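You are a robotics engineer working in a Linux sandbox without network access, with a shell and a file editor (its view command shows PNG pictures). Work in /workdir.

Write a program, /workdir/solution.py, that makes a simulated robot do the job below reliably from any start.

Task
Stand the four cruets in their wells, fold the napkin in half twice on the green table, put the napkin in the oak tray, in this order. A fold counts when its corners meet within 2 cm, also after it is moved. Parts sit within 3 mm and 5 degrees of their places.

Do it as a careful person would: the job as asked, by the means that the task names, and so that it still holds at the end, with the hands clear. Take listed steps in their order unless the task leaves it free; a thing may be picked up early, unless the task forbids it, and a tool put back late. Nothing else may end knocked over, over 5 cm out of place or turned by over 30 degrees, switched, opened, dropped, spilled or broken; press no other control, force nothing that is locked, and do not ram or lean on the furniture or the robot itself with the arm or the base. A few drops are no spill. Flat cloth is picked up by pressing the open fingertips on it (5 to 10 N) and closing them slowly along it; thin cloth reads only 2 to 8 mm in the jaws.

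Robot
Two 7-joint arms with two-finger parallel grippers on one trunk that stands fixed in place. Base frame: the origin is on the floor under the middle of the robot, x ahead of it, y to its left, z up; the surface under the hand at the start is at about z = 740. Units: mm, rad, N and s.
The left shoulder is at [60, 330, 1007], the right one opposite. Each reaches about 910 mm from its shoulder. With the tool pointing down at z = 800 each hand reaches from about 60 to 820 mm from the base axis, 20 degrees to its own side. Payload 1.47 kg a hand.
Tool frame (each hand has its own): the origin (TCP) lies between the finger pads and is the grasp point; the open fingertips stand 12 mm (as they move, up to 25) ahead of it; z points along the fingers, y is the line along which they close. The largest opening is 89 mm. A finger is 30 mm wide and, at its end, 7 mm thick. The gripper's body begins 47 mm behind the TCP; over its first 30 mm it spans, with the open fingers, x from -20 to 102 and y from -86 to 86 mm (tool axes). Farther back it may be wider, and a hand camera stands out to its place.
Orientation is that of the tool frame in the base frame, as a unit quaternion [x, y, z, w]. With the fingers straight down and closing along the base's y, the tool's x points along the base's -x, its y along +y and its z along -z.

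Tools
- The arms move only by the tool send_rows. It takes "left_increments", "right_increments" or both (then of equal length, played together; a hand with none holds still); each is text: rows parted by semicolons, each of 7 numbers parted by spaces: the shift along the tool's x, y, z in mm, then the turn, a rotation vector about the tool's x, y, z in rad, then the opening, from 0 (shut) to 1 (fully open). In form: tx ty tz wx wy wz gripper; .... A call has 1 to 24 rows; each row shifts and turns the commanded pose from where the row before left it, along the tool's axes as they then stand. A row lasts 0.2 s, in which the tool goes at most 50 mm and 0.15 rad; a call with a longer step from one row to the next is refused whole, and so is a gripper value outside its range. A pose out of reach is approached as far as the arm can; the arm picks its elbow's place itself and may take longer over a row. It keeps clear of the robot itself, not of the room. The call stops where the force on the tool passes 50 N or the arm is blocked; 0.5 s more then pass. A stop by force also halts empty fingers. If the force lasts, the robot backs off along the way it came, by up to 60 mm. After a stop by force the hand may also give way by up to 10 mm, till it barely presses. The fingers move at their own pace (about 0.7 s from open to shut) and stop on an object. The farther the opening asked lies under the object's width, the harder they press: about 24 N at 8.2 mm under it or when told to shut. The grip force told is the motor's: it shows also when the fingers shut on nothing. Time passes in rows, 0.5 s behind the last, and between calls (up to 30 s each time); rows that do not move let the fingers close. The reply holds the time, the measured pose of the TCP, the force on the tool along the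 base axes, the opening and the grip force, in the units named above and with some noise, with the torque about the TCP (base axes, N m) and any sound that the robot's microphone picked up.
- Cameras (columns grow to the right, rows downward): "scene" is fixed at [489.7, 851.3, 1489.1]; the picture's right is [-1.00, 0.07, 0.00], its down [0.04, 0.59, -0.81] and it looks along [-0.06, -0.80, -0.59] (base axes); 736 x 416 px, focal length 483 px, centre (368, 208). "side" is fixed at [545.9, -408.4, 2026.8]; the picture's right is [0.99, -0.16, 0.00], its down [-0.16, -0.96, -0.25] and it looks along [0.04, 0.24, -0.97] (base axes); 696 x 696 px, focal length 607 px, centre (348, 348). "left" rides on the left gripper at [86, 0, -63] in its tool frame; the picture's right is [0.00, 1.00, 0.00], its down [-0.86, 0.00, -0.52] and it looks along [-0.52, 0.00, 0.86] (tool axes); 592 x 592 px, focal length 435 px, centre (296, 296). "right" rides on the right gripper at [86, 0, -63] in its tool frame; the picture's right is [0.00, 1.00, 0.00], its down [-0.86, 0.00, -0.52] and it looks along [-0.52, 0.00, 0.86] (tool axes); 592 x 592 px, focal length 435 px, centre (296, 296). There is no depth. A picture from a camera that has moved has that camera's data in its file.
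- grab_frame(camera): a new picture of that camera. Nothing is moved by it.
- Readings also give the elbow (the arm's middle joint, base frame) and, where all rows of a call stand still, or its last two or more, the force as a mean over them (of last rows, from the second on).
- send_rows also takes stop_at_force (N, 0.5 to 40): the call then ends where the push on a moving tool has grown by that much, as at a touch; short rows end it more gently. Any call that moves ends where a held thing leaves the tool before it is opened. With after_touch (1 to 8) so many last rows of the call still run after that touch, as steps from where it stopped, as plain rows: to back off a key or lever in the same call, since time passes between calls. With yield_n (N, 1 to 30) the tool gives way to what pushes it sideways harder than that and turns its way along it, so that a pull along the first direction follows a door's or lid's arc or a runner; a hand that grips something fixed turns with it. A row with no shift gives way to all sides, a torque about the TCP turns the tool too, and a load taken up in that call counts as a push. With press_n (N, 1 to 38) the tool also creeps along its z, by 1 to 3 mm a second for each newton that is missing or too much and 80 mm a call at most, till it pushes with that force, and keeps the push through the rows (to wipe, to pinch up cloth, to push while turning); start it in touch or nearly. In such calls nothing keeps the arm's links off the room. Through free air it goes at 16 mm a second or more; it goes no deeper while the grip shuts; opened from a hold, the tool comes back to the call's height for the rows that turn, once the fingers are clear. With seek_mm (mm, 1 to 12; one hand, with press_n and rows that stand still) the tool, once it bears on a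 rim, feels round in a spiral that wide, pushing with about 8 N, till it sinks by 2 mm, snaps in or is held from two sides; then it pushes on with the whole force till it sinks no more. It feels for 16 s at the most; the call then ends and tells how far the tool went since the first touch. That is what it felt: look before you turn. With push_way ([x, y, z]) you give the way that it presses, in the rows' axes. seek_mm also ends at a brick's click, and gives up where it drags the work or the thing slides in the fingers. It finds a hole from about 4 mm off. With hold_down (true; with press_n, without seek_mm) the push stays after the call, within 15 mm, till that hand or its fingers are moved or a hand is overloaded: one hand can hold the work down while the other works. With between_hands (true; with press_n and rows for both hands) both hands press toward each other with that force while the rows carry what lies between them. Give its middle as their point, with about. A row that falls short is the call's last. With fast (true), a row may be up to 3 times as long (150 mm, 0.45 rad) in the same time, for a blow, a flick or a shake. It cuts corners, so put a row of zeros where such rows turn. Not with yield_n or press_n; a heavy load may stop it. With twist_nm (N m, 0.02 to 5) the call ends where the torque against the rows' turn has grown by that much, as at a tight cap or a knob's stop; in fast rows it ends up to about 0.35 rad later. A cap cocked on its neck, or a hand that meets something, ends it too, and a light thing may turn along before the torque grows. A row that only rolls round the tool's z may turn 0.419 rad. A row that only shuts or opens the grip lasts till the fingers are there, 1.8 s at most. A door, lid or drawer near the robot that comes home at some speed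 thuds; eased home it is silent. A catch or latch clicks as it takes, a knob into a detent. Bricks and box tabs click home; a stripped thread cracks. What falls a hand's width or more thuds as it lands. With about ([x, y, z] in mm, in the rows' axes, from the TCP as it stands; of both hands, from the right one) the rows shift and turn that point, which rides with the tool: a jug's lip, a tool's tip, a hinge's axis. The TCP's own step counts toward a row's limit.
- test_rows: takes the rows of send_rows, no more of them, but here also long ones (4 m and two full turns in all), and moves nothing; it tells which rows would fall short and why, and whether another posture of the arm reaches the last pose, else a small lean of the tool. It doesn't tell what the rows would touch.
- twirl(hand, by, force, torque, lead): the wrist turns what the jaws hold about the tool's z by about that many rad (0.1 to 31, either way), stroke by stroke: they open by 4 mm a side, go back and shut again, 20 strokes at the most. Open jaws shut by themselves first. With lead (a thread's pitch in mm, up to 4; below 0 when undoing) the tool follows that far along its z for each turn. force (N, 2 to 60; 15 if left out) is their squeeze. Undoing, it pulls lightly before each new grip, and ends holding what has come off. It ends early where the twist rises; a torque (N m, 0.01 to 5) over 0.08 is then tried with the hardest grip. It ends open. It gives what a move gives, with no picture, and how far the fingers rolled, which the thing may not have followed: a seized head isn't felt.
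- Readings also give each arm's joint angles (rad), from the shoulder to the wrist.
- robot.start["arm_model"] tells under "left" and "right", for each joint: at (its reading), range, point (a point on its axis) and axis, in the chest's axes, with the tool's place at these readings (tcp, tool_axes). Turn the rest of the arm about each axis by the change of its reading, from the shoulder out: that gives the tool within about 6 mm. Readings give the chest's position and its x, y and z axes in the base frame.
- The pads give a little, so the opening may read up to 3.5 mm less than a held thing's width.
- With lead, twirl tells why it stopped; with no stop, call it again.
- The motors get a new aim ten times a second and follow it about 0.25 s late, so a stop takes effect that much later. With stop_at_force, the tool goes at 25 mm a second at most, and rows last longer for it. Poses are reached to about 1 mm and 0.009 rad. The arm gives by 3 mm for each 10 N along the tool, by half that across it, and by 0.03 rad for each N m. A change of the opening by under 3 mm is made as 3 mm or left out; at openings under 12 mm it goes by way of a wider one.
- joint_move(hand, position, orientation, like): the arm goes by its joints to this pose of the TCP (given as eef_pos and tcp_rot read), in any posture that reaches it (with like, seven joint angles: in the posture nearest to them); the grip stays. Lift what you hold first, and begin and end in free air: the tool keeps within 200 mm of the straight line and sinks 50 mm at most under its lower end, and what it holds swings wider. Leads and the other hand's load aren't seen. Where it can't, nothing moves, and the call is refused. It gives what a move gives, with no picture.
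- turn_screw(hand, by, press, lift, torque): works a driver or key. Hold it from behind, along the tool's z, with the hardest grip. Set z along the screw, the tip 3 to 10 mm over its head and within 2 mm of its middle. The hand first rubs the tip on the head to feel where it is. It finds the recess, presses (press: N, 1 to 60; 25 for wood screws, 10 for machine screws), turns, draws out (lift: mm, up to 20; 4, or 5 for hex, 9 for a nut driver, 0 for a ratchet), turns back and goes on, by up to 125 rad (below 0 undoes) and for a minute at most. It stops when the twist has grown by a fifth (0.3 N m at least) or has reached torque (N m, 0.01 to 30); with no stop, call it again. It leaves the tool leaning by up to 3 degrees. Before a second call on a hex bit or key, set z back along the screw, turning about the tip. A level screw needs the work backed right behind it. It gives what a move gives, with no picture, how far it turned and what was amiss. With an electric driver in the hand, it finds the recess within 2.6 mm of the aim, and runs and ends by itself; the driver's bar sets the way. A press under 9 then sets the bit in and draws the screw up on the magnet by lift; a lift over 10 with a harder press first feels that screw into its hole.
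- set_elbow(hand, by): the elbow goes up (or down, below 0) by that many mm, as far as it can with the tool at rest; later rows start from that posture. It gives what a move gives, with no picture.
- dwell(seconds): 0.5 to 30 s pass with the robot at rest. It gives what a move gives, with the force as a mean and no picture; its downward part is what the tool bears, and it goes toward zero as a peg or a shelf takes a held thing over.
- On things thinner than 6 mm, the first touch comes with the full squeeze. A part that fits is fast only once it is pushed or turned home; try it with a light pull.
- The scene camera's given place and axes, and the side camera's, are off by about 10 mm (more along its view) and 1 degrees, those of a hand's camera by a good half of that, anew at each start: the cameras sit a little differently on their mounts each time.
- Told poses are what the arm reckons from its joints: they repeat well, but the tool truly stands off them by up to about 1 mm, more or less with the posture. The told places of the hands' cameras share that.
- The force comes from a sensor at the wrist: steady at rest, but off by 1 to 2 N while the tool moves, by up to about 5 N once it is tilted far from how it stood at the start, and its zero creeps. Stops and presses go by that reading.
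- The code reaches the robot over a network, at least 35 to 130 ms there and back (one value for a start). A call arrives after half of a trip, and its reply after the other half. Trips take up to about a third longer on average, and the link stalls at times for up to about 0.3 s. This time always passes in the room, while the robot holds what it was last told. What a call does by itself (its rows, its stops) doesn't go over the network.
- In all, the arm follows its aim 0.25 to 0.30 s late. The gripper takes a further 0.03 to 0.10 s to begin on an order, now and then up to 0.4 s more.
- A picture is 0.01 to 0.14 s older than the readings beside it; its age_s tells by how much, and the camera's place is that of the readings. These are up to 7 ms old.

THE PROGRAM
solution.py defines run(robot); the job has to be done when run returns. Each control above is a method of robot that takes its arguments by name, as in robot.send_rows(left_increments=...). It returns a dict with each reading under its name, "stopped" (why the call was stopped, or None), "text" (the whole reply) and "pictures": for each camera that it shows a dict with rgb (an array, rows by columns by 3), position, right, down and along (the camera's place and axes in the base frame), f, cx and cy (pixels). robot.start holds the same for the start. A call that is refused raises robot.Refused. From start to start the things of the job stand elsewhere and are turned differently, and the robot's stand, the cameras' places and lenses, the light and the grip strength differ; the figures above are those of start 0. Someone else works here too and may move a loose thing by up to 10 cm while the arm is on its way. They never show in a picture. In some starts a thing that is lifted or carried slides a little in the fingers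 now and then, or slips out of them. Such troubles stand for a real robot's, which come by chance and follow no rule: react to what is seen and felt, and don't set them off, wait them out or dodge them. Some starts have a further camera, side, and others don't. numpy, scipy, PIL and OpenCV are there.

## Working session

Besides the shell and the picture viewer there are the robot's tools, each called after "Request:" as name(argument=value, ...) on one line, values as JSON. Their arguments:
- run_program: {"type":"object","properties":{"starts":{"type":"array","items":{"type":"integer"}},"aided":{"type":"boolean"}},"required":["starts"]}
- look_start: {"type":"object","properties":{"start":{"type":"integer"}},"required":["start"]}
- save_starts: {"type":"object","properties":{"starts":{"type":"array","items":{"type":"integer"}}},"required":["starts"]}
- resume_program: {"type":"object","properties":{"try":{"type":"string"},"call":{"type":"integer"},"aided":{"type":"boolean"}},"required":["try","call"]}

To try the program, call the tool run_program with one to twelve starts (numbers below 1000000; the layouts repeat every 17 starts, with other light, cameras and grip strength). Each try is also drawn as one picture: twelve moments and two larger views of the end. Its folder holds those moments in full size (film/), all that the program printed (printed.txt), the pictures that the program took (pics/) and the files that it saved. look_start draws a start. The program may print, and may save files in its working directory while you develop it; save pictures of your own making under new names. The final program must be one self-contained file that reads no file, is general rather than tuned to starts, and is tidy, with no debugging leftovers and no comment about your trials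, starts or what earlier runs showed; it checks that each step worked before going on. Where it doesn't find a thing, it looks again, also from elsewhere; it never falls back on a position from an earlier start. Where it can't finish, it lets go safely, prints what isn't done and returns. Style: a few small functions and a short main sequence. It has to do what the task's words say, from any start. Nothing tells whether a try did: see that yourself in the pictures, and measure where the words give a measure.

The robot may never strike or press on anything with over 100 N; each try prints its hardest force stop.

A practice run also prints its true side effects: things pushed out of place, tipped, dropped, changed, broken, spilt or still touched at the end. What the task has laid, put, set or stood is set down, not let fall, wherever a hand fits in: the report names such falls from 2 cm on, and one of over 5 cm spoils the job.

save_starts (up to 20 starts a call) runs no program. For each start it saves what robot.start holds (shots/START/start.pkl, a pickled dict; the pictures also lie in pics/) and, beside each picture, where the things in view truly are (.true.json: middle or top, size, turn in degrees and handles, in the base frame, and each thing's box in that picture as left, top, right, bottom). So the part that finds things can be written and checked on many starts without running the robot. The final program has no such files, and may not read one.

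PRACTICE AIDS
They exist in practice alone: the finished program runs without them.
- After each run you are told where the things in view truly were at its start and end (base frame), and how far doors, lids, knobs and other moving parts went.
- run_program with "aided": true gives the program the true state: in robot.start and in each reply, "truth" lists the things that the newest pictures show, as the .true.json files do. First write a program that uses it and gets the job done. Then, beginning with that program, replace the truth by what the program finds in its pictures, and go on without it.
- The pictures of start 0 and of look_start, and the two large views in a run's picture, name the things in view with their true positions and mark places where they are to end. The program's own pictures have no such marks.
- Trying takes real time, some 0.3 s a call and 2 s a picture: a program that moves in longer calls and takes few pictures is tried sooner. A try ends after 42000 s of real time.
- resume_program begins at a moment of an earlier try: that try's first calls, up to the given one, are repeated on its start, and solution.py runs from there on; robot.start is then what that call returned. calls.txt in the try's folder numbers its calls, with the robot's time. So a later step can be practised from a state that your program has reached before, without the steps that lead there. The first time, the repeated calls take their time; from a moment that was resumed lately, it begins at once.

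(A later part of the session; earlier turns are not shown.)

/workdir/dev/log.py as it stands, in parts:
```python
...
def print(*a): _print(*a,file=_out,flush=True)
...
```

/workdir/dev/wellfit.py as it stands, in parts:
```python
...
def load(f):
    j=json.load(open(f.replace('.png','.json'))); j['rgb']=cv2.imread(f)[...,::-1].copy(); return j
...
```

```bash
cd /workdir; ls runs/034_start3505/pics | grep png | tail -8; ls runs/034_start3513/pics | grep png | tail -14; sed -n '285,335p' runs/034_start3505/calls.txt | cut -c1-170; cat tools/mont.py; cat tools/build.sh; cat dev/log.py
```

```text
302_right.png
306_right.png
314_right.png
321_right.png
325_right.png
329_right.png
349_right.png
371_right.png
231_right.png
239_right.png
246_right.png
249_right.png
254_right.png
275_right.png
299_right.png
324_right.png
347_right.png
349_right.png
371_right.png
373_right.png
397_right.png
419_right.png
285 392.4 s joint_move
286 393.7 s joint_move
287 393.8 s grab_frame
288 396.2 s joint_move
289 397.5 s joint_move
290 398.8 s joint_move
291 398.9 s grab_frame
292 401.2 s joint_move
293 402.6 s joint_move
294 404.7 s joint_move
295 406.0 s joint_move
296 408.2 s joint_move
297 409.8 s send_rows
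298 411.0 s send_rows
299 412.8 s send_rows
300 421.6 s send_rows
301 422.9 s send_rows
302 424.1 s send_rows
303 425.6 s send_rows
304 426.9 s joint_move
305 428.2 s joint_move
306 430.3 s joint_move
307 432.5 s joint_move
308 433.9 s joint_move
309 434.0 s grab_frame
310 435.7 s joint_move
311 437.9 s joint_move
312 439.9 s joint_move
313 441.4 s joint_move
314 442.8 s joint_move
315 445.2 s send_rows
316 446.4 s send_rows
317 447.6 s send_rows
318 464.4 s send_rows
319 467.0 s send_rows
320 469.0 s send_rows
321 473.0 s send_rows
322 474.6 s send_rows
323 475.8 s send_rows
324 478.0 s send_rows
325 479.6 s joint_move
326 481.1 s joint_move
327 482.5 s joint_move
328 484.0 s joint_move
329 484.1 s grab_frame
330 485.0 s send_rows
331 485.9 s send_rows
332 486.7 s send_rows
333 487.5 s send_rows
import sys,cv2,numpy as np
out=sys.argv[1]; cols=int(sys.argv[2]); w=int(sys.argv[3]); fs=sys.argv[4:]
ims=[]
for f in fs:
    im=cv2.imread(f)
    if im is None: continue
    im=cv2.resize(im,(w,int(im.shape[0]*w/im.shape[1])),interpolation=cv2.INTER_AREA if w<im.shape[1] else cv2.INTER_CUBIC)
    cv2.putText(im,f[-28:],(4,14),0,0.45,(0,255,255),1)
    ims.append(im)
h=max(i.shape[0] for i in ims)
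ims=[np.pad(i,((0,h-i.shape[0]),(0,0),(0,0))) for i in ims]
while len(ims)%cols: ims.append(np.zeros_like(ims[0]))
cv2.imwrite(out,np.vstack([np.hstack(ims[i:i+cols]) for i in range(0,len(ims),cols)]))
#!/bin/bash
cd /workdir; cat src/*.py > solution.py; for f in "$@"; do cat dev/$f.py >> solution.py; done; python3 -m py_compile solution.py && wc -l solution.py


# ======== dev
import time, os, json, sys, traceback
_out=open('log.txt','w'); _print=print
def print(*a): _print(*a,file=_out,flush=True)
np.set_printoptions(precision=1,suppress=True,linewidth=200)
_calls=[0]; _T0=time.time(); _truth=[None]; META=[]; K={}; _B=[None]; _stack=[]; _minel=[0]
def startno(): return int(os.getcwd().split('start')[-1].split('_')[0])
_call=Bot.call
def _logged(self,tool,**args):
    _B[0]=self
    try: st=_call(self,tool,**args)
    except Exception as e:
        _calls[0]+=1; print('  #',_calls[0],'REFUSED',tool,str(e)[:200]); raise
    _calls[0]+=1; r=self.now
    if tool=='grab_frame':
        h=args['camera']; _truth[0]=r.get('truth')
        for t in _truth[0] or []:
            if 'centre' in t: K[t['name']]=t
        META.append(dict(call=_calls[0],hand=h,tag='/'.join(_stack),pos=r[h+'_eef_pos'],rot=r[h+'_tcp_rot'],gap=self.gap(h),truth=_truth[0],mount=self.mount[h].tolist())); json.dump(META,open('meta.json','w'))
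    else:
        ex=[l[:110] for l in r['text'].split('\n') if not l.startswith(('left_','right_','chest','time_s','head pan')) and 'joints allow' not in l and 'stops so far' not in l and 'hardest press' not in l and not('as much as was asked' in l and _stack[-1] in('sink','set_down','put_fallen:sal','put_fallen:pep','put_fallen:vin','put_fallen:oil'))]
        if ex: print('  #',_calls[0],r.get('time_s'),_stack[-1:],ex,'ST=%s'%str(st)[:60] if st else '')
        _print(_calls[0],r['time_s'],_stack[-1:],tool,*['%s %s F %s gap %s %s el %s q %s'%(h[0],r[h+'_eef_pos'],r[h+'_force'],r[h+'_finger_gap'],r[h+'_grasp_force'],[int(x) for x in r[h+'_elbow']],[round(x,1) for x in r[h+'_joint angles']]) for h in SIDE if h+'_increments' in args or args.get('hand')==h],file=_all,flush=True)
    return st
_all=open('all.txt','w')
Bot.call=_logged
def _nap():
    t=K.get('napkin')
    if not t: return ''
    c=np.array(t['own_corners']); d=lambda i,j:norm(c[i]-c[j])
    return 'TRUE pairs %.0f %.0f all %.0f top %.0f %s'%(d(0,3),d(1,2),max(d(i,j) for i in range(4) for j in range(4)),t['top_z'],c[:,:2].astype(int).tolist())
def _cr(c):
    t=K.get(c.name); return None if t is None else (np.array(t['centre'])-UP*c.height/2).round(1),t and t['tilt']
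def _watch(name,report=None):
    if name not in globals(): return
    f=globals()[name]
    def g(*a,**k):
        _stack.append(name+''.join(':'+x.name[:3] for x in a if isinstance(x,Cruet)) if name not in('sink','set_down') else name)
        try: r=f(*a,**k)
        finally: _stack.pop()
        if report:
            try: print('%d t%.0f'%(_calls[0],_B[0].now['time_s']),name,*report(r,*a))
            except Exception as e: print('report',name,repr(e))
        return r
    globals()[name]=g
def _tray(s): return s.tray.round(1), K.get('oak tray') and (s.tray-np.r_[K['oak tray']['centre'][:2],K['oak tray']['yaw']+90]).round(1)
_watch('find_tray',lambda r,b,s:_tray(s)); _watch('measure_tray',lambda r,b,s:(*_tray(s),b.mount[RIGHT]))
_watch('survey_cruets',lambda r,b,s:(b.mount[LEFT],*[(c.name[:3],(s.feet[c]-(_cr(c)[0] if c.name in K else 0))[:2].round(1).tolist()) for c in s.feet]))
_watch('approach',lambda r,b,s,c,h:(c.name[:3],h,r,s.feet.get(c),*_cr(c)))
_watch('take',lambda r,b,s,c,h:(c.name[:3],h,r,b.gap(h),None if r is None else (foot_held(b,h,r)-_cr(c)[0])[:2]))
_watch('set_down',lambda r,b,s,c,h,*a:(s.feet.get(c),))
_watch('secure',lambda r,b,h,c,hold:(r,) if r else (r,b.gap(h),b.now[h+'_grasp_force'],b.pos(h),*_cr(c)))
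_watch('sink',lambda r,b,w,l,f:(r,'hold',l,'z %.1f'%(foot_held(b,RIGHT,l)[2]-FLOOR),'xy',(foot_held(b,RIGHT,l)-w)[:2],'el',b.now['right_elbow']))
_watch('insert',lambda r,b,s,c,h:(c.name[:3],r,*(((_cr(c)[0]-well_of(np.r_[K['oak tray']['centre'][:2],K['oak tray']['yaw']+90],c)),_cr(c)[1]) if c.name in K else ())))
_watch('stands_in',lambda r,v,c,w:(c.name[:3],r))
_watch('spot_cloth',lambda r,v,s,z:(None,) if r[0] is None else (r[0][:,:2].round().astype(int).tolist(),lengths(r[0]).round(),'%.2f'%r[1],_nap()))
_watch('squeeze',lambda r,b,sp,*a:[(h[0],b.gap(h),b.now[h+'_grasp_force']) for h in sp]); _watch('is_neat',lambda r,*a:(r,))
_watch('spot_fallen',lambda r,v,c,p:(c.name[:3],None if r[0] is None else r,*_cr(c))); _watch('take_fallen',lambda r,b,c,h,p,ro:(h,r,b.gap(h),b.now[h+'_joint angles'])); _watch('put_fallen',lambda r,b,c,h,p,ro:(h,r,p))
for _n in('seen_in_well','look_around','carry','seat','find_cruet','lay','find_napkin','stand_cruets','fold_once','fold_again','put_in_tray','let_go','pinch','release','lay_strip','lay_pack','take_pack'): _watch(_n)
STEPS=tuple((globals()[f.__name__],n) for f,n in STEPS)
_run=run
def run(robot):
    try: _run(robot)
    except Exception: print(traceback.format_exc())
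    print('END real %.0f'%(time.time()-_T0),'t',_B[0].now['time_s'],_nap())
```

```bash
cd /workdir; python3 tools/mont.py /tmp/m1.png 3 592 runs/034_start3505/pics/329_right.png runs/034_start3505/pics/349_right.png runs/034_start3505/pics/371_right.png
```

```text
(no output)
```

View /tmp/m1.png

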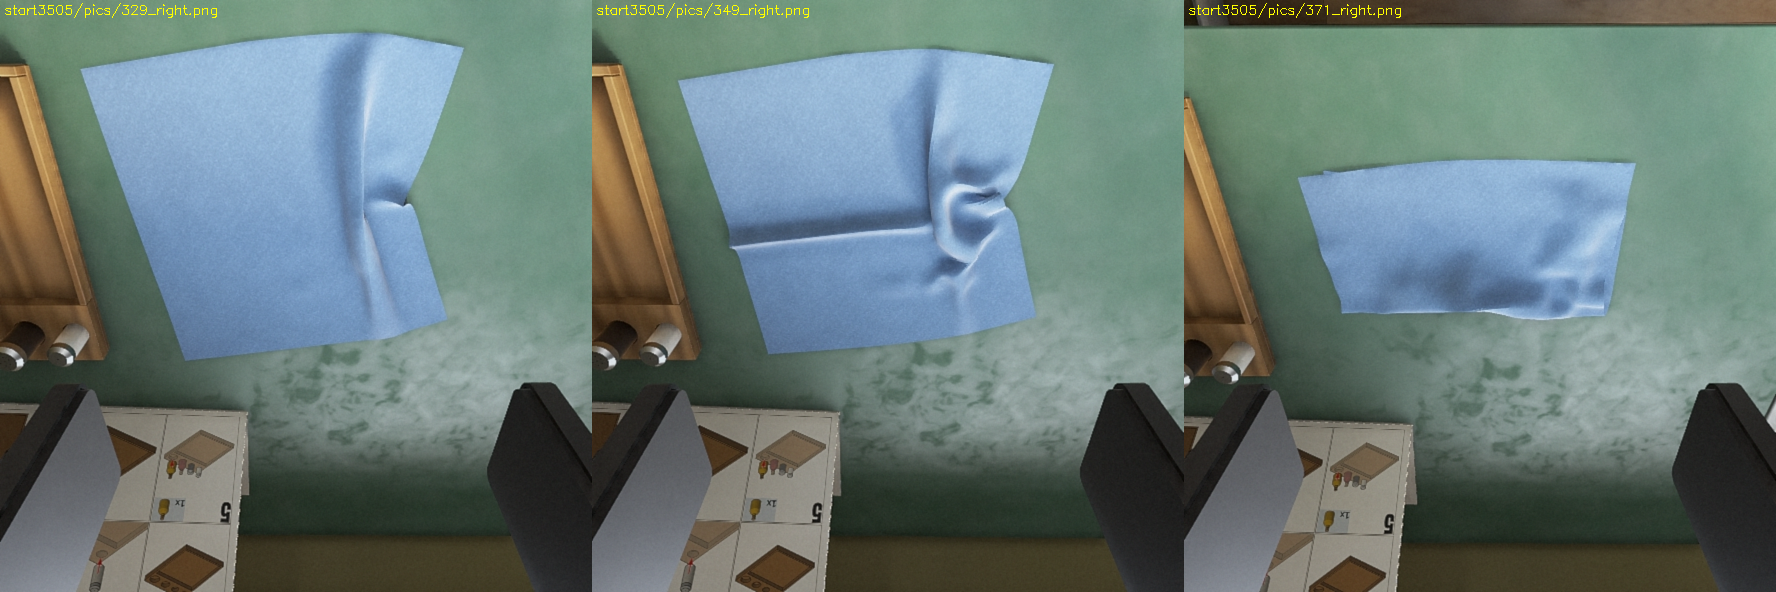

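```bash
cd /workdir; ls runs/034_start3505/pics | grep png | tr '\n' ' '; ls runs/034_start3505/film
```

```text
000_left.png 000_right.png 000_scene.png 000_side.png 009_right.png 015_right.png 018_right.png 020_right.png 022_right.png 025_right.png 027_right.png 037_left.png 041_left.png 049_right.png 052_right.png 056_right.png 058_right.png 062_right.png 066_right.png 075_right.png 080_left.png 084_left.png 087_left.png 089_left.png 093_left.png 105_right.png 109_right.png 112_right.png 114_right.png 122_right.png 124_right.png 128_right.png 131_right.png 134_right.png 137_right.png 145_right.png 147_right.png 151_right.png 154_right.png 157_right.png 159_right.png 163_right.png 168_right.png 176_right.png 181_left.png 184_left.png 187_left.png 189_left.png 193_left.png 204_right.png 207_right.png 211_right.png 218_right.png 221_right.png 225_right.png 227_right.png 234_right.png 237_right.png 240_right.png 243_right.png 246_right.png 248_right.png 252_right.png 257_right.png 264_right.png 269_left.png 272_left.png 275_left.png 277_left.png 280_left.png 290_right.png 293_right.png 297_right.png 299_right.png 302_right.png 306_right.png 314_right.png 321_right.png 325_right.png 329_right.png 349_right.png 371_right.png 00_0s.png
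01_25s.png
02_56s.png
03_82s.png
04_106s.png
05_135s.png
06_164s.png
07_205s.png
08_257s.png
09_322s.png
10_401s.png
11_488s.png
```

View /workdir/runs/034_start3505/film.png

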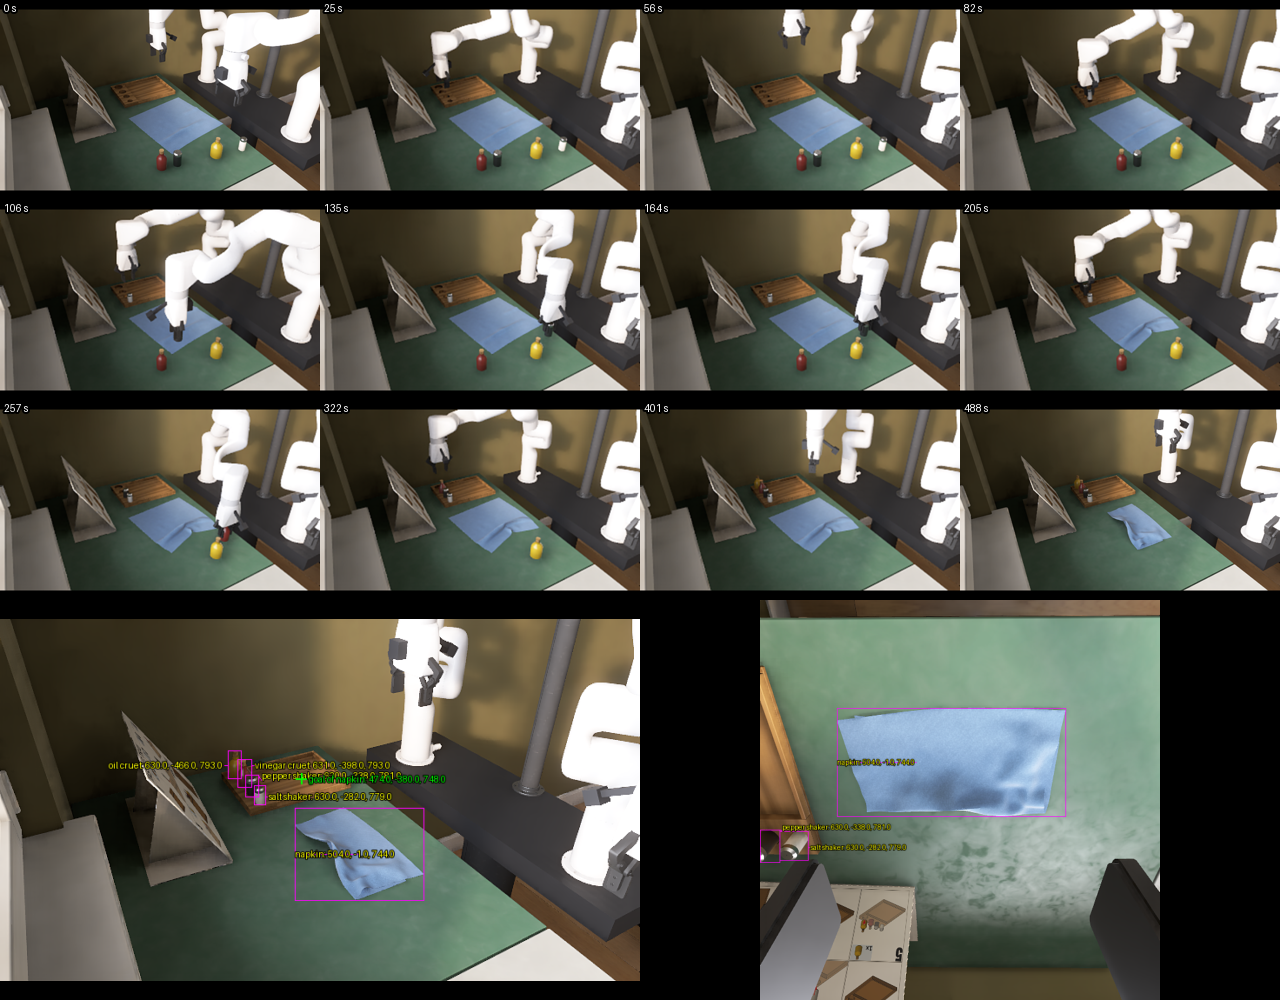

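```bash
cd /workdir; cat src/f_cruet_steps.py
```

```text
# ---------------------------------------------------------------- the cruets

GRASP = 50.0            # height of the grip above a cruet's foot
LYING_GRASP = 33.0      # and above the table, when it has fallen over
SLIDE = 10.0            # a cruet that has slid farther than this in the fingers is set down and gripped anew
WELL_TUCK = 130.0       # keeps the right elbow off the wall behind the tray
TRAY_LOOKOUTS = PARK[RIGHT][0], (560, -130, 1100), (450, -60, 1120)
CRUET_LOOKOUTS = ((500, 100, 1120), 90), ((500, 400, 1100), 270)
SEARCH = (400, 300), (650, 300), (450, 20), (700, 20)
TIPPING_WRIST = np.array([345.0, -10.0, 0.0])       # above this place the right wrist can lay the hand nearly level


def find_tray(bot, scene):
    """Look for the tray from high up; gives the view that shows it."""
    known = scene.tray is not None
    for pos in ([on_tray(scene.tray, 70, 100, 1080)] if known else []) + list(TRAY_LOOKOUTS):
        view = bot.look_from(RIGHT, pos, -90, PARK[RIGHT][2])
        tray = spot_tray(view, scene.tray[2] if known else None)
        if tray is not None:
            scene.tray = tray
            return view
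    raise Failed("the tray is not to be seen")


def measure_tray(bot, scene):
    """Circle the empty wells with the right hand's camera."""
    for _ in range(3):
        find_tray(bot, scene)
        yaw, views = scene.tray[2], []
        bot.swing(RIGHT, on_tray(scene.tray, WELLS_AHEAD, 30, 930), down(yaw - 90), WELL_TUCK)
        for ahead, left, z, turn in ((0, 30, 930, -90), (-30, 0, 930, -180), (0, -30, 930, -260), (0, 30, 840, -260),
                                     (0, 0, 840, -175), (0, 0, 840, -90)):
            bot.go(RIGHT, on_tray(scene.tray, WELLS_AHEAD + ahead, left, z), down(yaw + turn))
            views.append(bot.look(RIGHT))
        tray = fit_tray(views, scene.tray)
        if tray is not None:
            scene.tray = tray
            return
    raise Failed("the wells are not to be made out")


def distance(hand, points):
    return norm(points[..., :2] - SHOULDER[hand], axis=-1)


def hand_for(point):
    return RIGHT if distance(RIGHT, point) <= REACH else LEFT


def tuck_for(hand, point):
    return np.interp(point[1], [-150, 100], [WELL_TUCK, 60]) * (hand == RIGHT)


def room(points, others):
    """How far the nearest of the other cruets stands from these points, as far as that matters."""
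    return min([norm((point - other)[:2]) for point in points for other in others] + [75])


def others_of(scene, cruet):
    """The places that the other cruets take up now or later."""
    return [*scene.feet.values(), *(well_of(scene.tray, other) for other in CRUETS if other != cruet)]


def places(scene, cruet, centre, half):
    """Where near centre this cruet may stand: on the table, off the leaflet behind the tray and off the others."""
    feet = grid(at(centre, 0), half, 3.0).reshape(-1, 3)
    feet[:, 2] = ground_at(scene.tray, feet)
    ahead, left = (feet[:, :2] - scene.tray[:2]).T
    free = (ahead > -200) & (left > -130) & ((ahead < 250) | (left > 380)) & (distance(LEFT, feet) < 1100)
    for other in [foot for which, foot in scene.feet.items() if which != cruet]:
        free &= norm((feet - other)[:, :2], axis=1) > 25
    return feet[free]


def note_cruet(scene, cruet, views, centre, half):
    """Look for a standing cruet near centre; gives its foot, which the scene keeps, or None."""
    foot = spot_cruet(views, cruet, places(scene, cruet, centre, half))
    if foot is not None:
        scene.feet[cruet] = foot
    return foot


def survey_cruets(bot, scene):
    """See the cruets from both sides with the left hand's camera, which calibrates it too."""
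    views = [bot.look_from(LEFT, *lookout) for lookout in CRUET_LOOKOUTS]
    middle = np.mean([view.eye for view in views], axis=0)
    fit_cruets(views, places(scene, None, middle, 330))
    for some in (views, views[:1], views[1:]):
        for cruet in reversed(CRUETS):
            if cruet not in scene.feet:
                note_cruet(scene, cruet, some, middle, 330)
    scene.table = views[0]


def look_around(bot, scene, place):
    """Two views of a place, from either side of the arm's way to it."""
    hand = hand_for(place)
    bearing = heading_of(place[:2] - SHOULDER[hand])
    middle = at(SHOULDER[hand], 1050) + unit(bearing) * np.clip(distance(hand, place) - 40, 260, 540)
    middle[1] = max(middle[1], scene.tray[1] + 130)
    spots = [middle + unit(bearing + turn) * 90 for turn in (-90, 90)]
    return [bot.look_from(hand, spot, heading_of(place - spot), tuck_for(hand, spot)) for spot in spots]


def take_fallen(bot, cruet, hand, point, rot):
    """Grip a lying cruet and lift it; tells whether the hand holds it."""
    bot.park(OTHER[hand])
    bot.swing(hand, at(point, ALOFT), rot, tuck_for(hand, point))
    bot.go(hand, point + UP * 70, rot, 2 * cruet.radius + 20)
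    if not bot.go(hand, point, stop_at_force=6):
        bot.grip([hand], [2 * cruet.radius + 4, 0])
    if not holds(bot, hand, cruet):
        bot.grip([hand], [2 * cruet.radius + 20])
    bot.go(hand, at(point, ALOFT))
    return holds(bot, hand, cruet)


def put_fallen(bot, cruet, hand, point, rot):
    """Bring the held cruet to the table and let go of it; gives the place."""
    if not bot.swing(hand, at(point, ALOFT), rot, tuck_for(hand, point)):
        bot.go(hand, point + UP * 25, rot)
    if holds(bot, hand, cruet):
        bot.go(hand, point - UP * 10, stop_at_force=3, step=4)
    bot.grip([hand], [2 * cruet.radius + 4, 2 * cruet.radius + 20])
    bot.go(hand, at(bot.pos(hand), ALOFT))
    return bot.pos(hand)


def stand_up(bot, scene, cruet, point, heading):
    """Lay a fallen cruet in a free lane, its top ahead; or, where it lies so, take it aslant and tip it upright.

    Gives the place to look for it afterwards."""
    others = others_of(scene, cruet)
    free = max(range(-120, 21, 20), key=lambda y: min(abs(y - other[1]) for other in others))
    lane = np.array([490, free, TABLE + LYING_GRASP])

    def cost(yaw):
        roll = abs(wrap(yaw + 180 - heading_of(point[:2] - SHOULDER[hand_for(point)])))
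        return max(roll, 120) - 2 * room([point - unit(yaw) * out for out in (50, 90)], others)
    if norm(point - lane) < 30 and abs(wrap(heading)) < 15:
        hand, taken, goal = RIGHT, down(heading + 180, 30, heading + 180), lane + [90, 0, 3]
        outward = heading_of(goal - TIPPING_WRIST)
        put = down(outward + 180, 60, outward)
    else:
        yaw = min(heading, heading + 180, key=cost)
        hand, taken, goal, put = hand_for(point), down(yaw), lane, down(yaw - heading)
    return put_fallen(bot, cruet, hand, goal, put) if take_fallen(bot, cruet, hand, point, taken) else point


def find_cruet(bot, scene, cruet):
    """Search the table for a cruet, beginning where it was left, and stand it up if it has fallen over.

    Tells whether it stands. One that lies hard by the others has to wait until they are gone."""
    waiting = [at(place, TABLE) for place in (scene.left_at.get(cruet, SEARCH[1]), *SEARCH, scene.tray)]
    for _ in range(14):
        place = waiting.pop(0)
        views = look_around(bot, scene, place)
        foot, heading = spot_fallen(views, cruet, places(scene, cruet, place, 180))
        if foot is not None:
            point = foot + unit(heading) * 36 + UP * (LYING_GRASP - cruet.radius)
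            if room([point], scene.feet.values()) < cruet.radius + 45:
                break
            scene.left_at[cruet] = at(stand_up(bot, scene, cruet, point, heading), TABLE)
            waiting[:0] = scene.left_at[cruet], place
        elif note_cruet(scene, cruet, views, place, 180) is not None:
            return True
        if not waiting:
            break
    return False


def grasp_rotation(hand, foot, cruet, others):
    """Fingers and camera clear of the other cruets; leaning outward where the arm is at full stretch."""
    bearing, beyond = heading_of(foot[:2] - SHOULDER[hand]), distance(hand, foot) - REACH
    rolls = np.arange(-40, 41, 10) if beyond > 0 else np.arange(-130, 101, 10)

    def cost(yaw):
        across = unit(yaw + 90)
        fingers = room([foot + across * side * (cruet.radius + out) for side in (-1, 1) for out in (0, 30)], others)
        camera = room([foot - unit(yaw) * out for out in (40, 80)], others)
        return abs(wrap(yaw - (bearing + 180 if hand == LEFT else 270))) / 90 - fingers / 5 - min(camera, 50) / 20
    yaw = min(bearing + 180 + SIDE[hand] * rolls, key=cost)
    return down(yaw, beyond / 3 + 8 if beyond > 0 else 0, yaw + 180)


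def holds(bot, hand, cruet):
    return abs(bot.gap(hand) - 2 * cruet.radius + 0.5) < 2.5


def foot_held(bot, hand, hold):
    return bot.pos(hand) + bot.rot(hand).apply(hold)


def approach(bot, scene, cruet, hand):
    """Bring the open hand over the cruet; tells whether it stands where it was last seen."""
    foot = scene.feet.pop(cruet)
    rot = grasp_rotation(hand, foot, cruet, others_of(scene, cruet))
    bot.park(OTHER[hand])
    bot.swing(hand, at(foot, ALOFT + 15), rot, tuck_for(hand, foot))
    bot.go(hand, foot + UP * 122, rot, 2 * cruet.radius + 26)
    seen = note_cruet(scene, cruet, [bot.look(hand)], foot, 50)
    return seen is not None and norm(seen - foot) < 20


def take(bot, scene, cruet, hand):
    """Grip the cruet under the hand; gives its foot in the tool's frame, or None."""
    width, foot = 2 * cruet.radius, scene.feet.pop(cruet)
    bot.go(hand, foot + UP * 115)
    if not bot.go(hand, foot + UP * GRASP, stop_at_force=6):
        foot = fit_foot(bot.look(hand), cruet, foot)
        if not bot.go(hand, foot + UP * GRASP, stop_at_force=6):
            bot.grip([hand], [width + 4, 0])
        if holds(bot, hand, cruet):
            return bot.rot(hand).inv().apply(fit_foot(bot.look(hand), cruet, foot) - bot.pos(hand))
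        bot.grip([hand], [width + 26])
    bot.go(hand, at(bot.pos(hand), ALOFT))
    return None


def secure(bot, hand, cruet, hold):
    """Whether the cruet is still squeezed and has not slid far."""
    if not holds(bot, hand, cruet) or bot.now[hand + "_grasp_force"] < 10:
        return False
    foot = foot_held(bot, hand, hold)
    return foot[2] - fit_sunk(bot.look(hand), cruet, foot)[2] < SLIDE


def carry(bot, scene, cruet, hand, hold, goal, rot):
    """Take the held cruet to above a point, as low as the other things allow; tells whether that went well."""
    start = bot.pos(hand)
    way = np.linspace(start, goal, 50)[:, :2]
    crowded = any(norm(way - other[:2], axis=1).min() < 75 for other in scene.feet.values())
    z = ALOFT if crowded or ground_at(scene.tray, start) > TABLE else start[2] + 40
    if bot.go(hand, start + UP * 25) or not secure(bot, hand, cruet, hold):
        return False
    stopped = bot.go(hand, at(start, z)) or bot.go(hand, at(goal, z), rot, step=30)
    return not stopped and secure(bot, hand, cruet, hold)


def set_down(bot, scene, cruet, hand, hold):
    """Lower the cruet, if it is still between the fingers, until it stands; and let go."""
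    if bot.gap(hand) > cruet.radius:
        foot = foot_held(bot, hand, hold)
        scene.feet[cruet] = at(foot, ground_at(scene.tray, foot))
        bot.go(hand, bot.pos(hand) + scene.feet[cruet] - foot - UP * 6, stop_at_force=4, step=4)
    bot.grip([hand], [2 * cruet.radius + 24])
    bot.go(hand, at(bot.pos(hand), ALOFT))


def relay_spot(scene, foot):
    """An even, free place that both hands reach: not far from foot, but well off the edges of table and napkin."""
    spots = grid(np.array([450, 300, TABLE]), 200, 10.0).reshape(-1, 3)
    spots = spots[(distance(RIGHT, spots) < REACH - 15) & (distance(LEFT, spots) > 280)]
    rings = np.concatenate([circle(12) * radius for radius in (10, 25, 50, 80)])
    uneven = np.nan_to_num(scene.table.colours(spots[:, None] + rings).std(axis=1).max(axis=1), nan=1)
    crowding = sum(np.maximum(0, 90 - norm(spots - other, axis=1)) for other in scene.feet.values())
    return spots[np.argmin(norm(spots - foot, axis=1) + 3000 * uneven + 100 * crowding)]


def relay(bot, scene, cruet, hold):
    """The left hand sets its cruet down where the right hand reaches it."""
    foot = foot_held(bot, LEFT, hold)
    spot = relay_spot(scene, foot)
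    before, after = (heading_of(point[:2] - SHOULDER[LEFT]) for point in (foot, spot))
    turn = Rot.from_euler("z", after - before, degrees=True)
    carry(bot, scene, cruet, LEFT, hold, spot + turn.apply(bot.pos(LEFT) - foot), turn * bot.rot(LEFT))
    set_down(bot, scene, cruet, LEFT, hold)


def sink(bot, well, hold, feel):
    """Lower the held cruet into the well; tells whether it reached the floor. With feel, it may search on the rim."""
    def above_floor():
        return foot_held(bot, RIGHT, hold)[2] - FLOOR
    rot, lead = bot.rot(RIGHT), bot.rot(RIGHT).apply(hold)
    for _ in range(2):
        bot.go(RIGHT, well - lead + UP * 14, rot)
    bot.go(RIGHT, at(well, FLOOR - 8) - lead, rot, stop_at_force=5, step=3)
    before = np.inf
    while 3 < above_floor() < before - 1:
        before = above_floor()
        bot.grip([RIGHT], [0] * 8, press_n=10)
    if above_floor() > 4 and feel:
        bot.grip([RIGHT], [0] * 3, press_n=10, seek_mm=6)
    return above_floor() < 4


def beside_wells(scene):
    return on_tray(scene.tray, WELLS_AHEAD, 260, ALOFT)


def seat(bot, scene, cruet, hold):
    """Look at the well and at the held cruet and put one in the other; tells whether it is in.

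    The hand comes from beside the tray, and goes back there with a cruet that does not go in."""
    for feel in (False, False, True):
        rot = down(scene.tray[2] - 90)
        if ground_at(scene.tray, bot.pos(RIGHT)) == TABLE or bot.pos(RIGHT)[2] > ALOFT + 50:
            bot.swing(RIGHT, beside_wells(scene), rot, WELL_TUCK)
        if not holds(bot, RIGHT, cruet) or bot.go(RIGHT, at(well_of(scene.tray, cruet), ALOFT), rot):
            break
        view = bot.look(RIGHT)
        tray = fit_well(view, scene.tray, cruet)
        if tray is None:
            find_tray(bot, scene)
            continue
        slid = bot.rot(RIGHT).inv().apply(fit_sunk(view, cruet, foot_held(bot, RIGHT, hold)) - bot.pos(RIGHT))
        scene.tray = tray
        if norm(slid - hold) > SLIDE:
            break
        if sink(bot, well_of(tray, cruet), slid, feel):
            return True
        bot.go(RIGHT, at(bot.pos(RIGHT), ALOFT))
    if holds(bot, RIGHT, cruet):
        bot.go(RIGHT, beside_wells(scene))
    return False


def seen_in_well(bot, scene, cruet):
    well = well_of(scene.tray, cruet)
    bot.go(RIGHT, at(well, ALOFT), down(scene.tray[2] - 90))
    return stands_in(bot.look(RIGHT), cruet, well)


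def insert(bot, scene, cruet, hold):
    """The right hand stands its cruet in the well; tells whether it is seen to stand there."""
    arrived = carry(bot, scene, cruet, RIGHT, hold, beside_wells(scene), down(scene.tray[2] - 90))
    if not (arrived and seat(bot, scene, cruet, hold)):
        set_down(bot, scene, cruet, RIGHT, hold)
        return False
    bot.grip([RIGHT], [2 * cruet.radius + 16])
    bot.go(RIGHT, at(bot.pos(RIGHT), ALOFT))
    return seen_in_well(bot, scene, cruet)


def stand_cruet(bot, scene, cruet):
    """Bring a cruet from wherever it is to its well; tells whether that worked."""
    for _ in range(8):
        if cruet not in scene.feet and not find_cruet(bot, scene, cruet):
            break
        hand = hand_for(scene.feet[cruet])
        hold = take(bot, scene, cruet, hand) if approach(bot, scene, cruet, hand) else None
        if hold is not None and hand == LEFT:
            relay(bot, scene, cruet, hold)
        done = hold is not None and hand == RIGHT and insert(bot, scene, cruet, hold)
        scene.left_at[cruet] = bot.pos(hand)
        if done:
            return True
    return False


def stand_cruets(bot, scene):
    measure_tray(bot, scene)
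    survey_cruets(bot, scene)
    seated = []
    for _ in range(3):
        seated += [cruet for cruet in CRUETS if cruet not in seated and stand_cruet(bot, scene, cruet)]
        bot.grip([RIGHT], [OPEN])
        view = find_tray(bot, scene)
        seated = [cruet for cruet in seated
                  if stands_in(view, cruet, well_of(scene.tray, cruet)) or seen_in_well(bot, scene, cruet)]
        if len(seated) == len(CRUETS):
            return
    raise Failed("not in their wells: " + ", ".join(cruet.name for cruet in CRUETS if cruet not in seated))
```

```bash
cd /workdir; P=runs/034_start3505/pics; python3 tools/mont.py /tmp/m1.png 5 380 $P/{105,109,112,114,122,124,128,131,134,137,145,147,151,154,157,159,163,168,176,204}_right.png; sed -n '95,152p' runs/034_start3505/calls.txt | awk '{printf "%s:%s:%s ", $1,$2,substr($4,1,4)}'; python3 - <<'E'
import json
for n in (105,109,112,114,122,124,128,131,134,137,145,147,151,154,157,159,163,168):
    d=json.load(open(f'/workdir/runs/034_start3505/pics/{n}_right.json')); print(n,{k:d[k] for k in d if k in('position','time_s','age_s')})
E
```

```text
95:135.2:grab 96:136.1:send 97:137.5:send 98:138.9:send 99:140.1:send 100:143.9:join 101:144.0:grab 102:149.6:join 103:149.7:grab 104:154.9:join 105:156.1:send 106:156.2:grab 107:157.1:send 108:160.4:send 109:160.5:grab 110:161.4:send 111:162.8:send 112:162.9:grab 113:163.8:send 114:163.9:grab 115:164.8:send 116:166.3:send 117:167.8:send 118:169.1:send 119:171.4:join 120:173.6:join 121:173.7:grab 122:178.5:join 123:178.6:grab 124:184.2:join 125:185.8:send 126:185.9:grab 127:186.8:send 128:190.0:send 129:190.1:grab 130:191.0:send 131:192.5:send 132:192.6:grab 133:193.7:send 134:193.8:grab 135:194.7:send 136:197.5:send 137:197.6:grab 138:198.8:send 139:199.9:join 140:201.1:join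 141:203.1:send 142:203.2:grab 143:204.5:send 144:205.3:send 145:208.5:send 146:209.5:send 147:211.0:send 148:211.8:send 149:211.9:grab 150:214.8:join 151:216.8:join 152:217.9:send 105 {'position': [372.2, 285.2, 925.7], 'age_s': 0.045}
109 {'position': [360.6, 290.3, 853.4], 'age_s': 0.032}
112 {'position': [360.5, 290.3, 853.8], 'age_s': 0.037}
114 {'position': [360.6, 290.4, 879.0], 'age_s': 0.019}
122 {'position': [453.8, 0.6, 1112.8], 'age_s': 0.038}
124 {'position': [182.0, 169.1, 1113.0], 'age_s': 0.032}
128 {'position': [374.5, 279.9, 925.5], 'age_s': 0.018}
131 {'position': [376.1, 278.0, 852.6], 'age_s': 0.032}
134 {'position': [375.9, 278.2, 853.0], 'age_s': 0.047}
137 {'position': [375.6, 278.6, 878.4], 'age_s': 0.019}
145 {'position': [525.8, -74.0, 1113.0], 'age_s': 0.033}
147 {'position': [278.2, 154.8, 1113.2], 'age_s': 0.031}
151 {'position': [477.9, 189.4, 925.3], 'age_s': 0.037}
154 {'position': [479.3, 188.6, 852.6], 'age_s': 0.044}
157 {'position': [478.7, 187.5, 852.9], 'age_s': 0.026}
159 {'position': [479.6, 187.6, 878.7], 'age_s': 0.023}
163 {'position': [630.7, -35.9, 893.0], 'age_s': 0.049}
168 {'position': [629.0, -253.3, 978.3], 'age_s': 0.043}
```

View /tmp/m1.png

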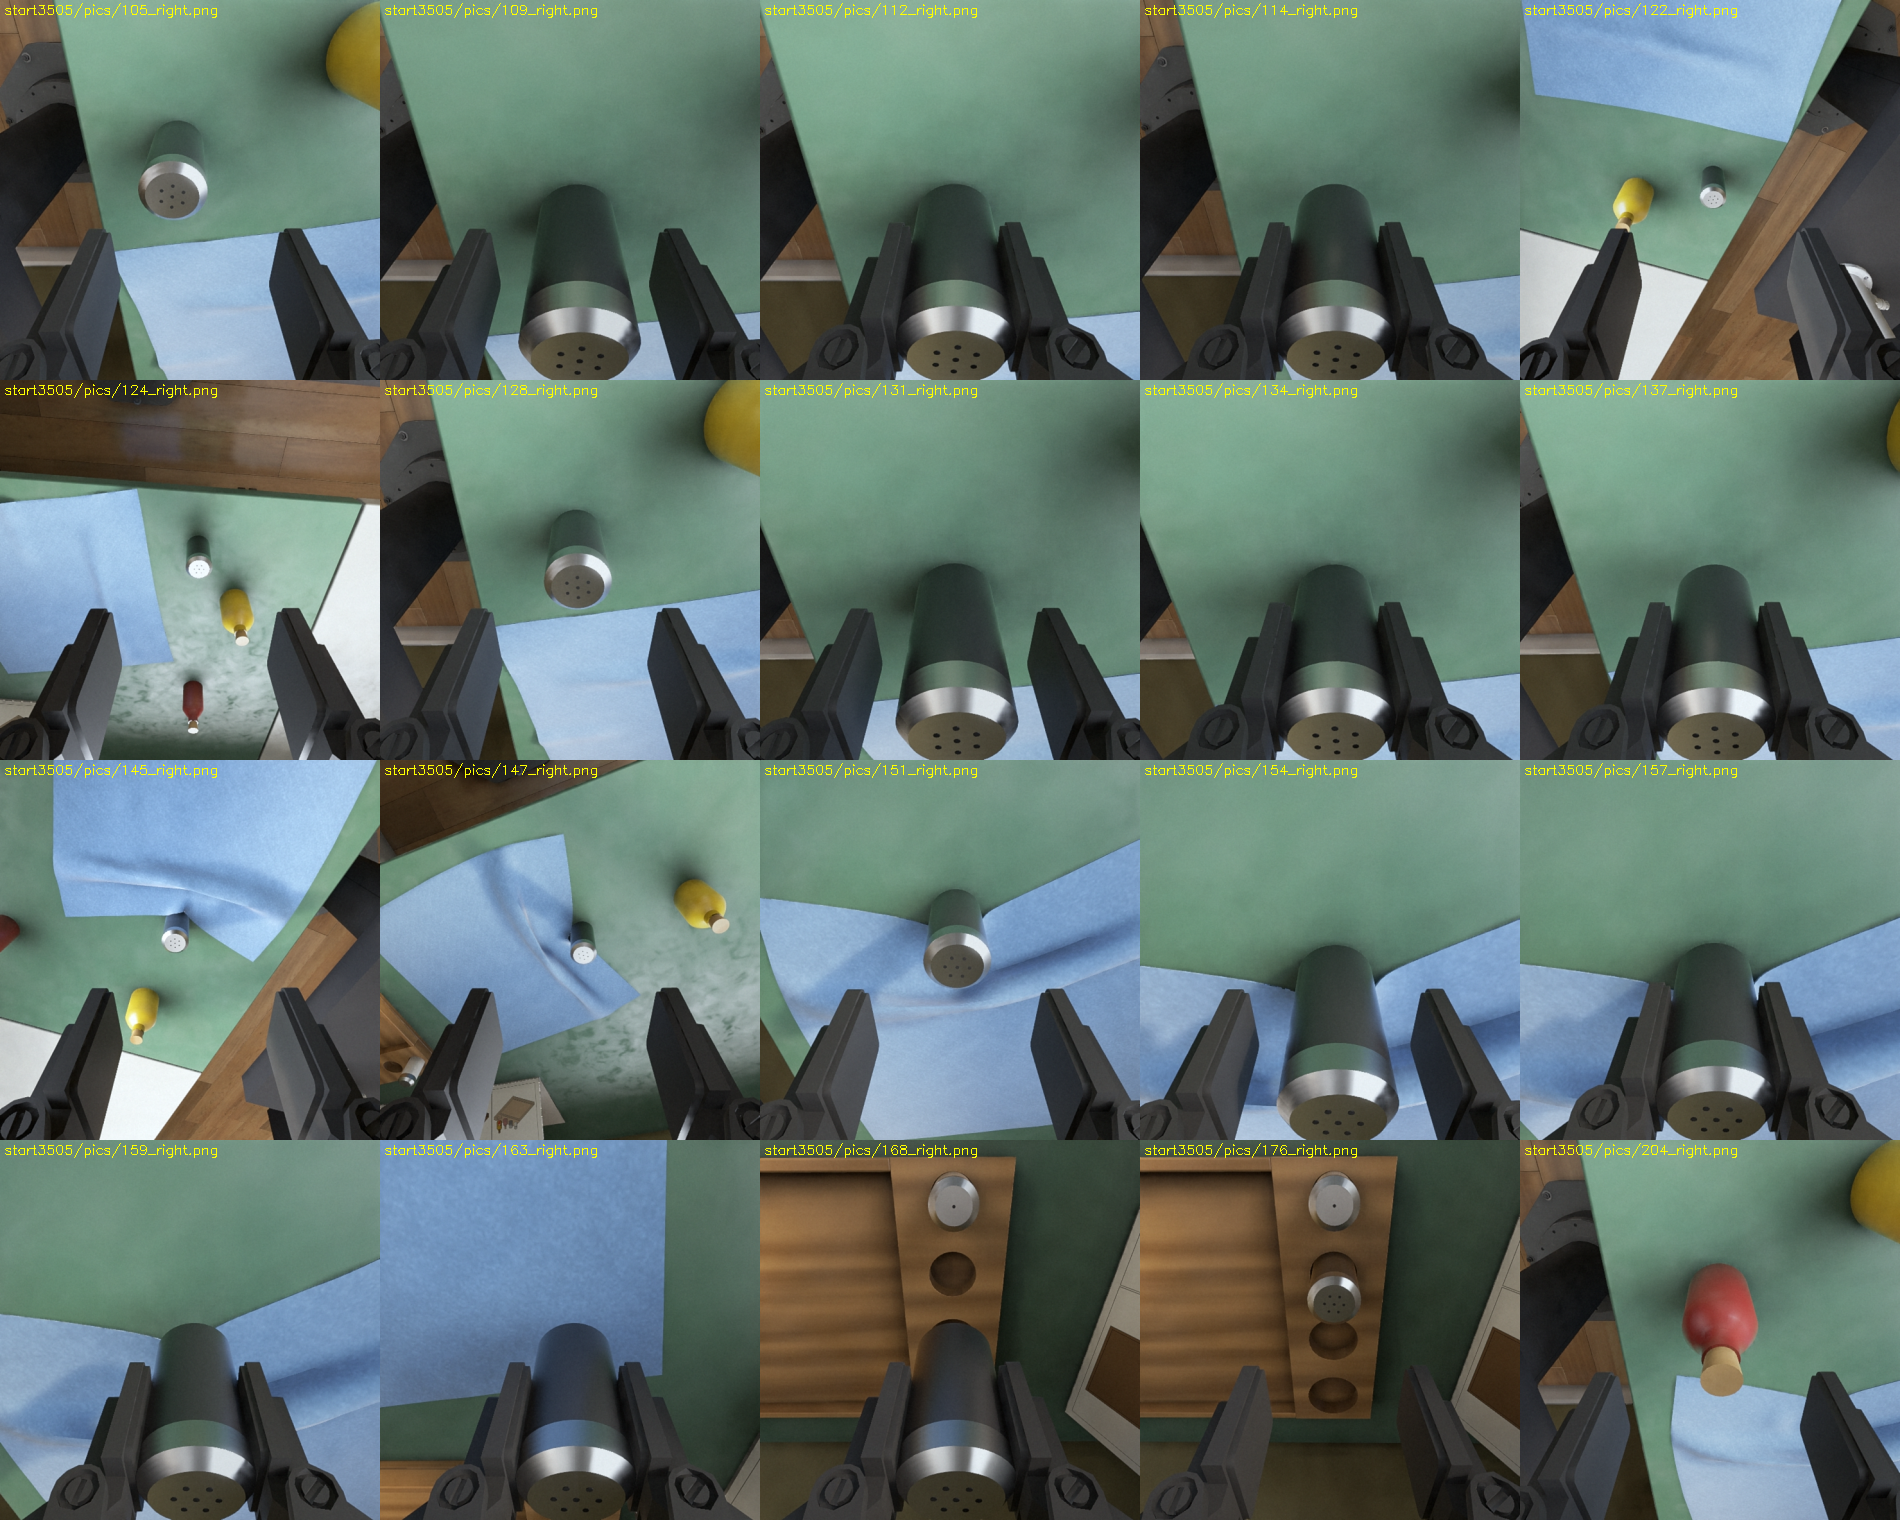

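```bash
cd /workdir; P=runs/034_start3513/pics; python3 tools/mont.py /tmp/m1.png 3 592 $P/{254,275,299,324,349,419}_right.png; sed -n '215,285p' runs/034_start3513/calls.txt | awk '{printf "%s:%s:%s ", $1,$2,substr($4,1,4)}'
```

```text
215:280.1:grab 216:281.7:join 217:282.9:join 218:284.1:join 219:284.2:grab 220:285.7:join 221:287.1:join 222:289.3:join 223:291.4:join 224:293.8:send 225:294.8:send 226:295.9:send 227:303.7:send 228:305.5:send 229:308.1:send 230:310.2:send 231:314.3:send 232:315.6:send 233:316.7:send 234:318.9:send 235:321.0:join 236:323.2:join 237:325.2:join 238:325.3:grab 239:327.8:join 240:329.1:join 241:331.0:join 242:333.0:join 243:334.1:join 244:335.4:join 245:337.4:send 246:338.6:send 247:340.3:send 248:342.0:send 249:345.0:send 250:346.4:send 251:347.9:send 252:350.0:send 253:353.7:send 254:355.6:join 255:357.4:join 256:358.6:join 257:360.2:join 258:361.4:join 259:362.5:join 260:362.6:grab 261:365.1:join 262:366.8:join 263:369.1:join 264:370.3:join 265:371.6:join 266:373.7:send 267:375.6:send 268:376.6:send 269:378.3:send 270:390.3:send 271:397.9:send 272:399.5:send 273:400.8:send 274:401.9:send 275:403.3:send 276:406.1:send 277:408.1:join 278:409.9:join 279:411.2:join 280:412.7:join 281:413.8:join 282:415.8:join 283:415.9:grab 284:418.4:join 285:420.1:join 
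```

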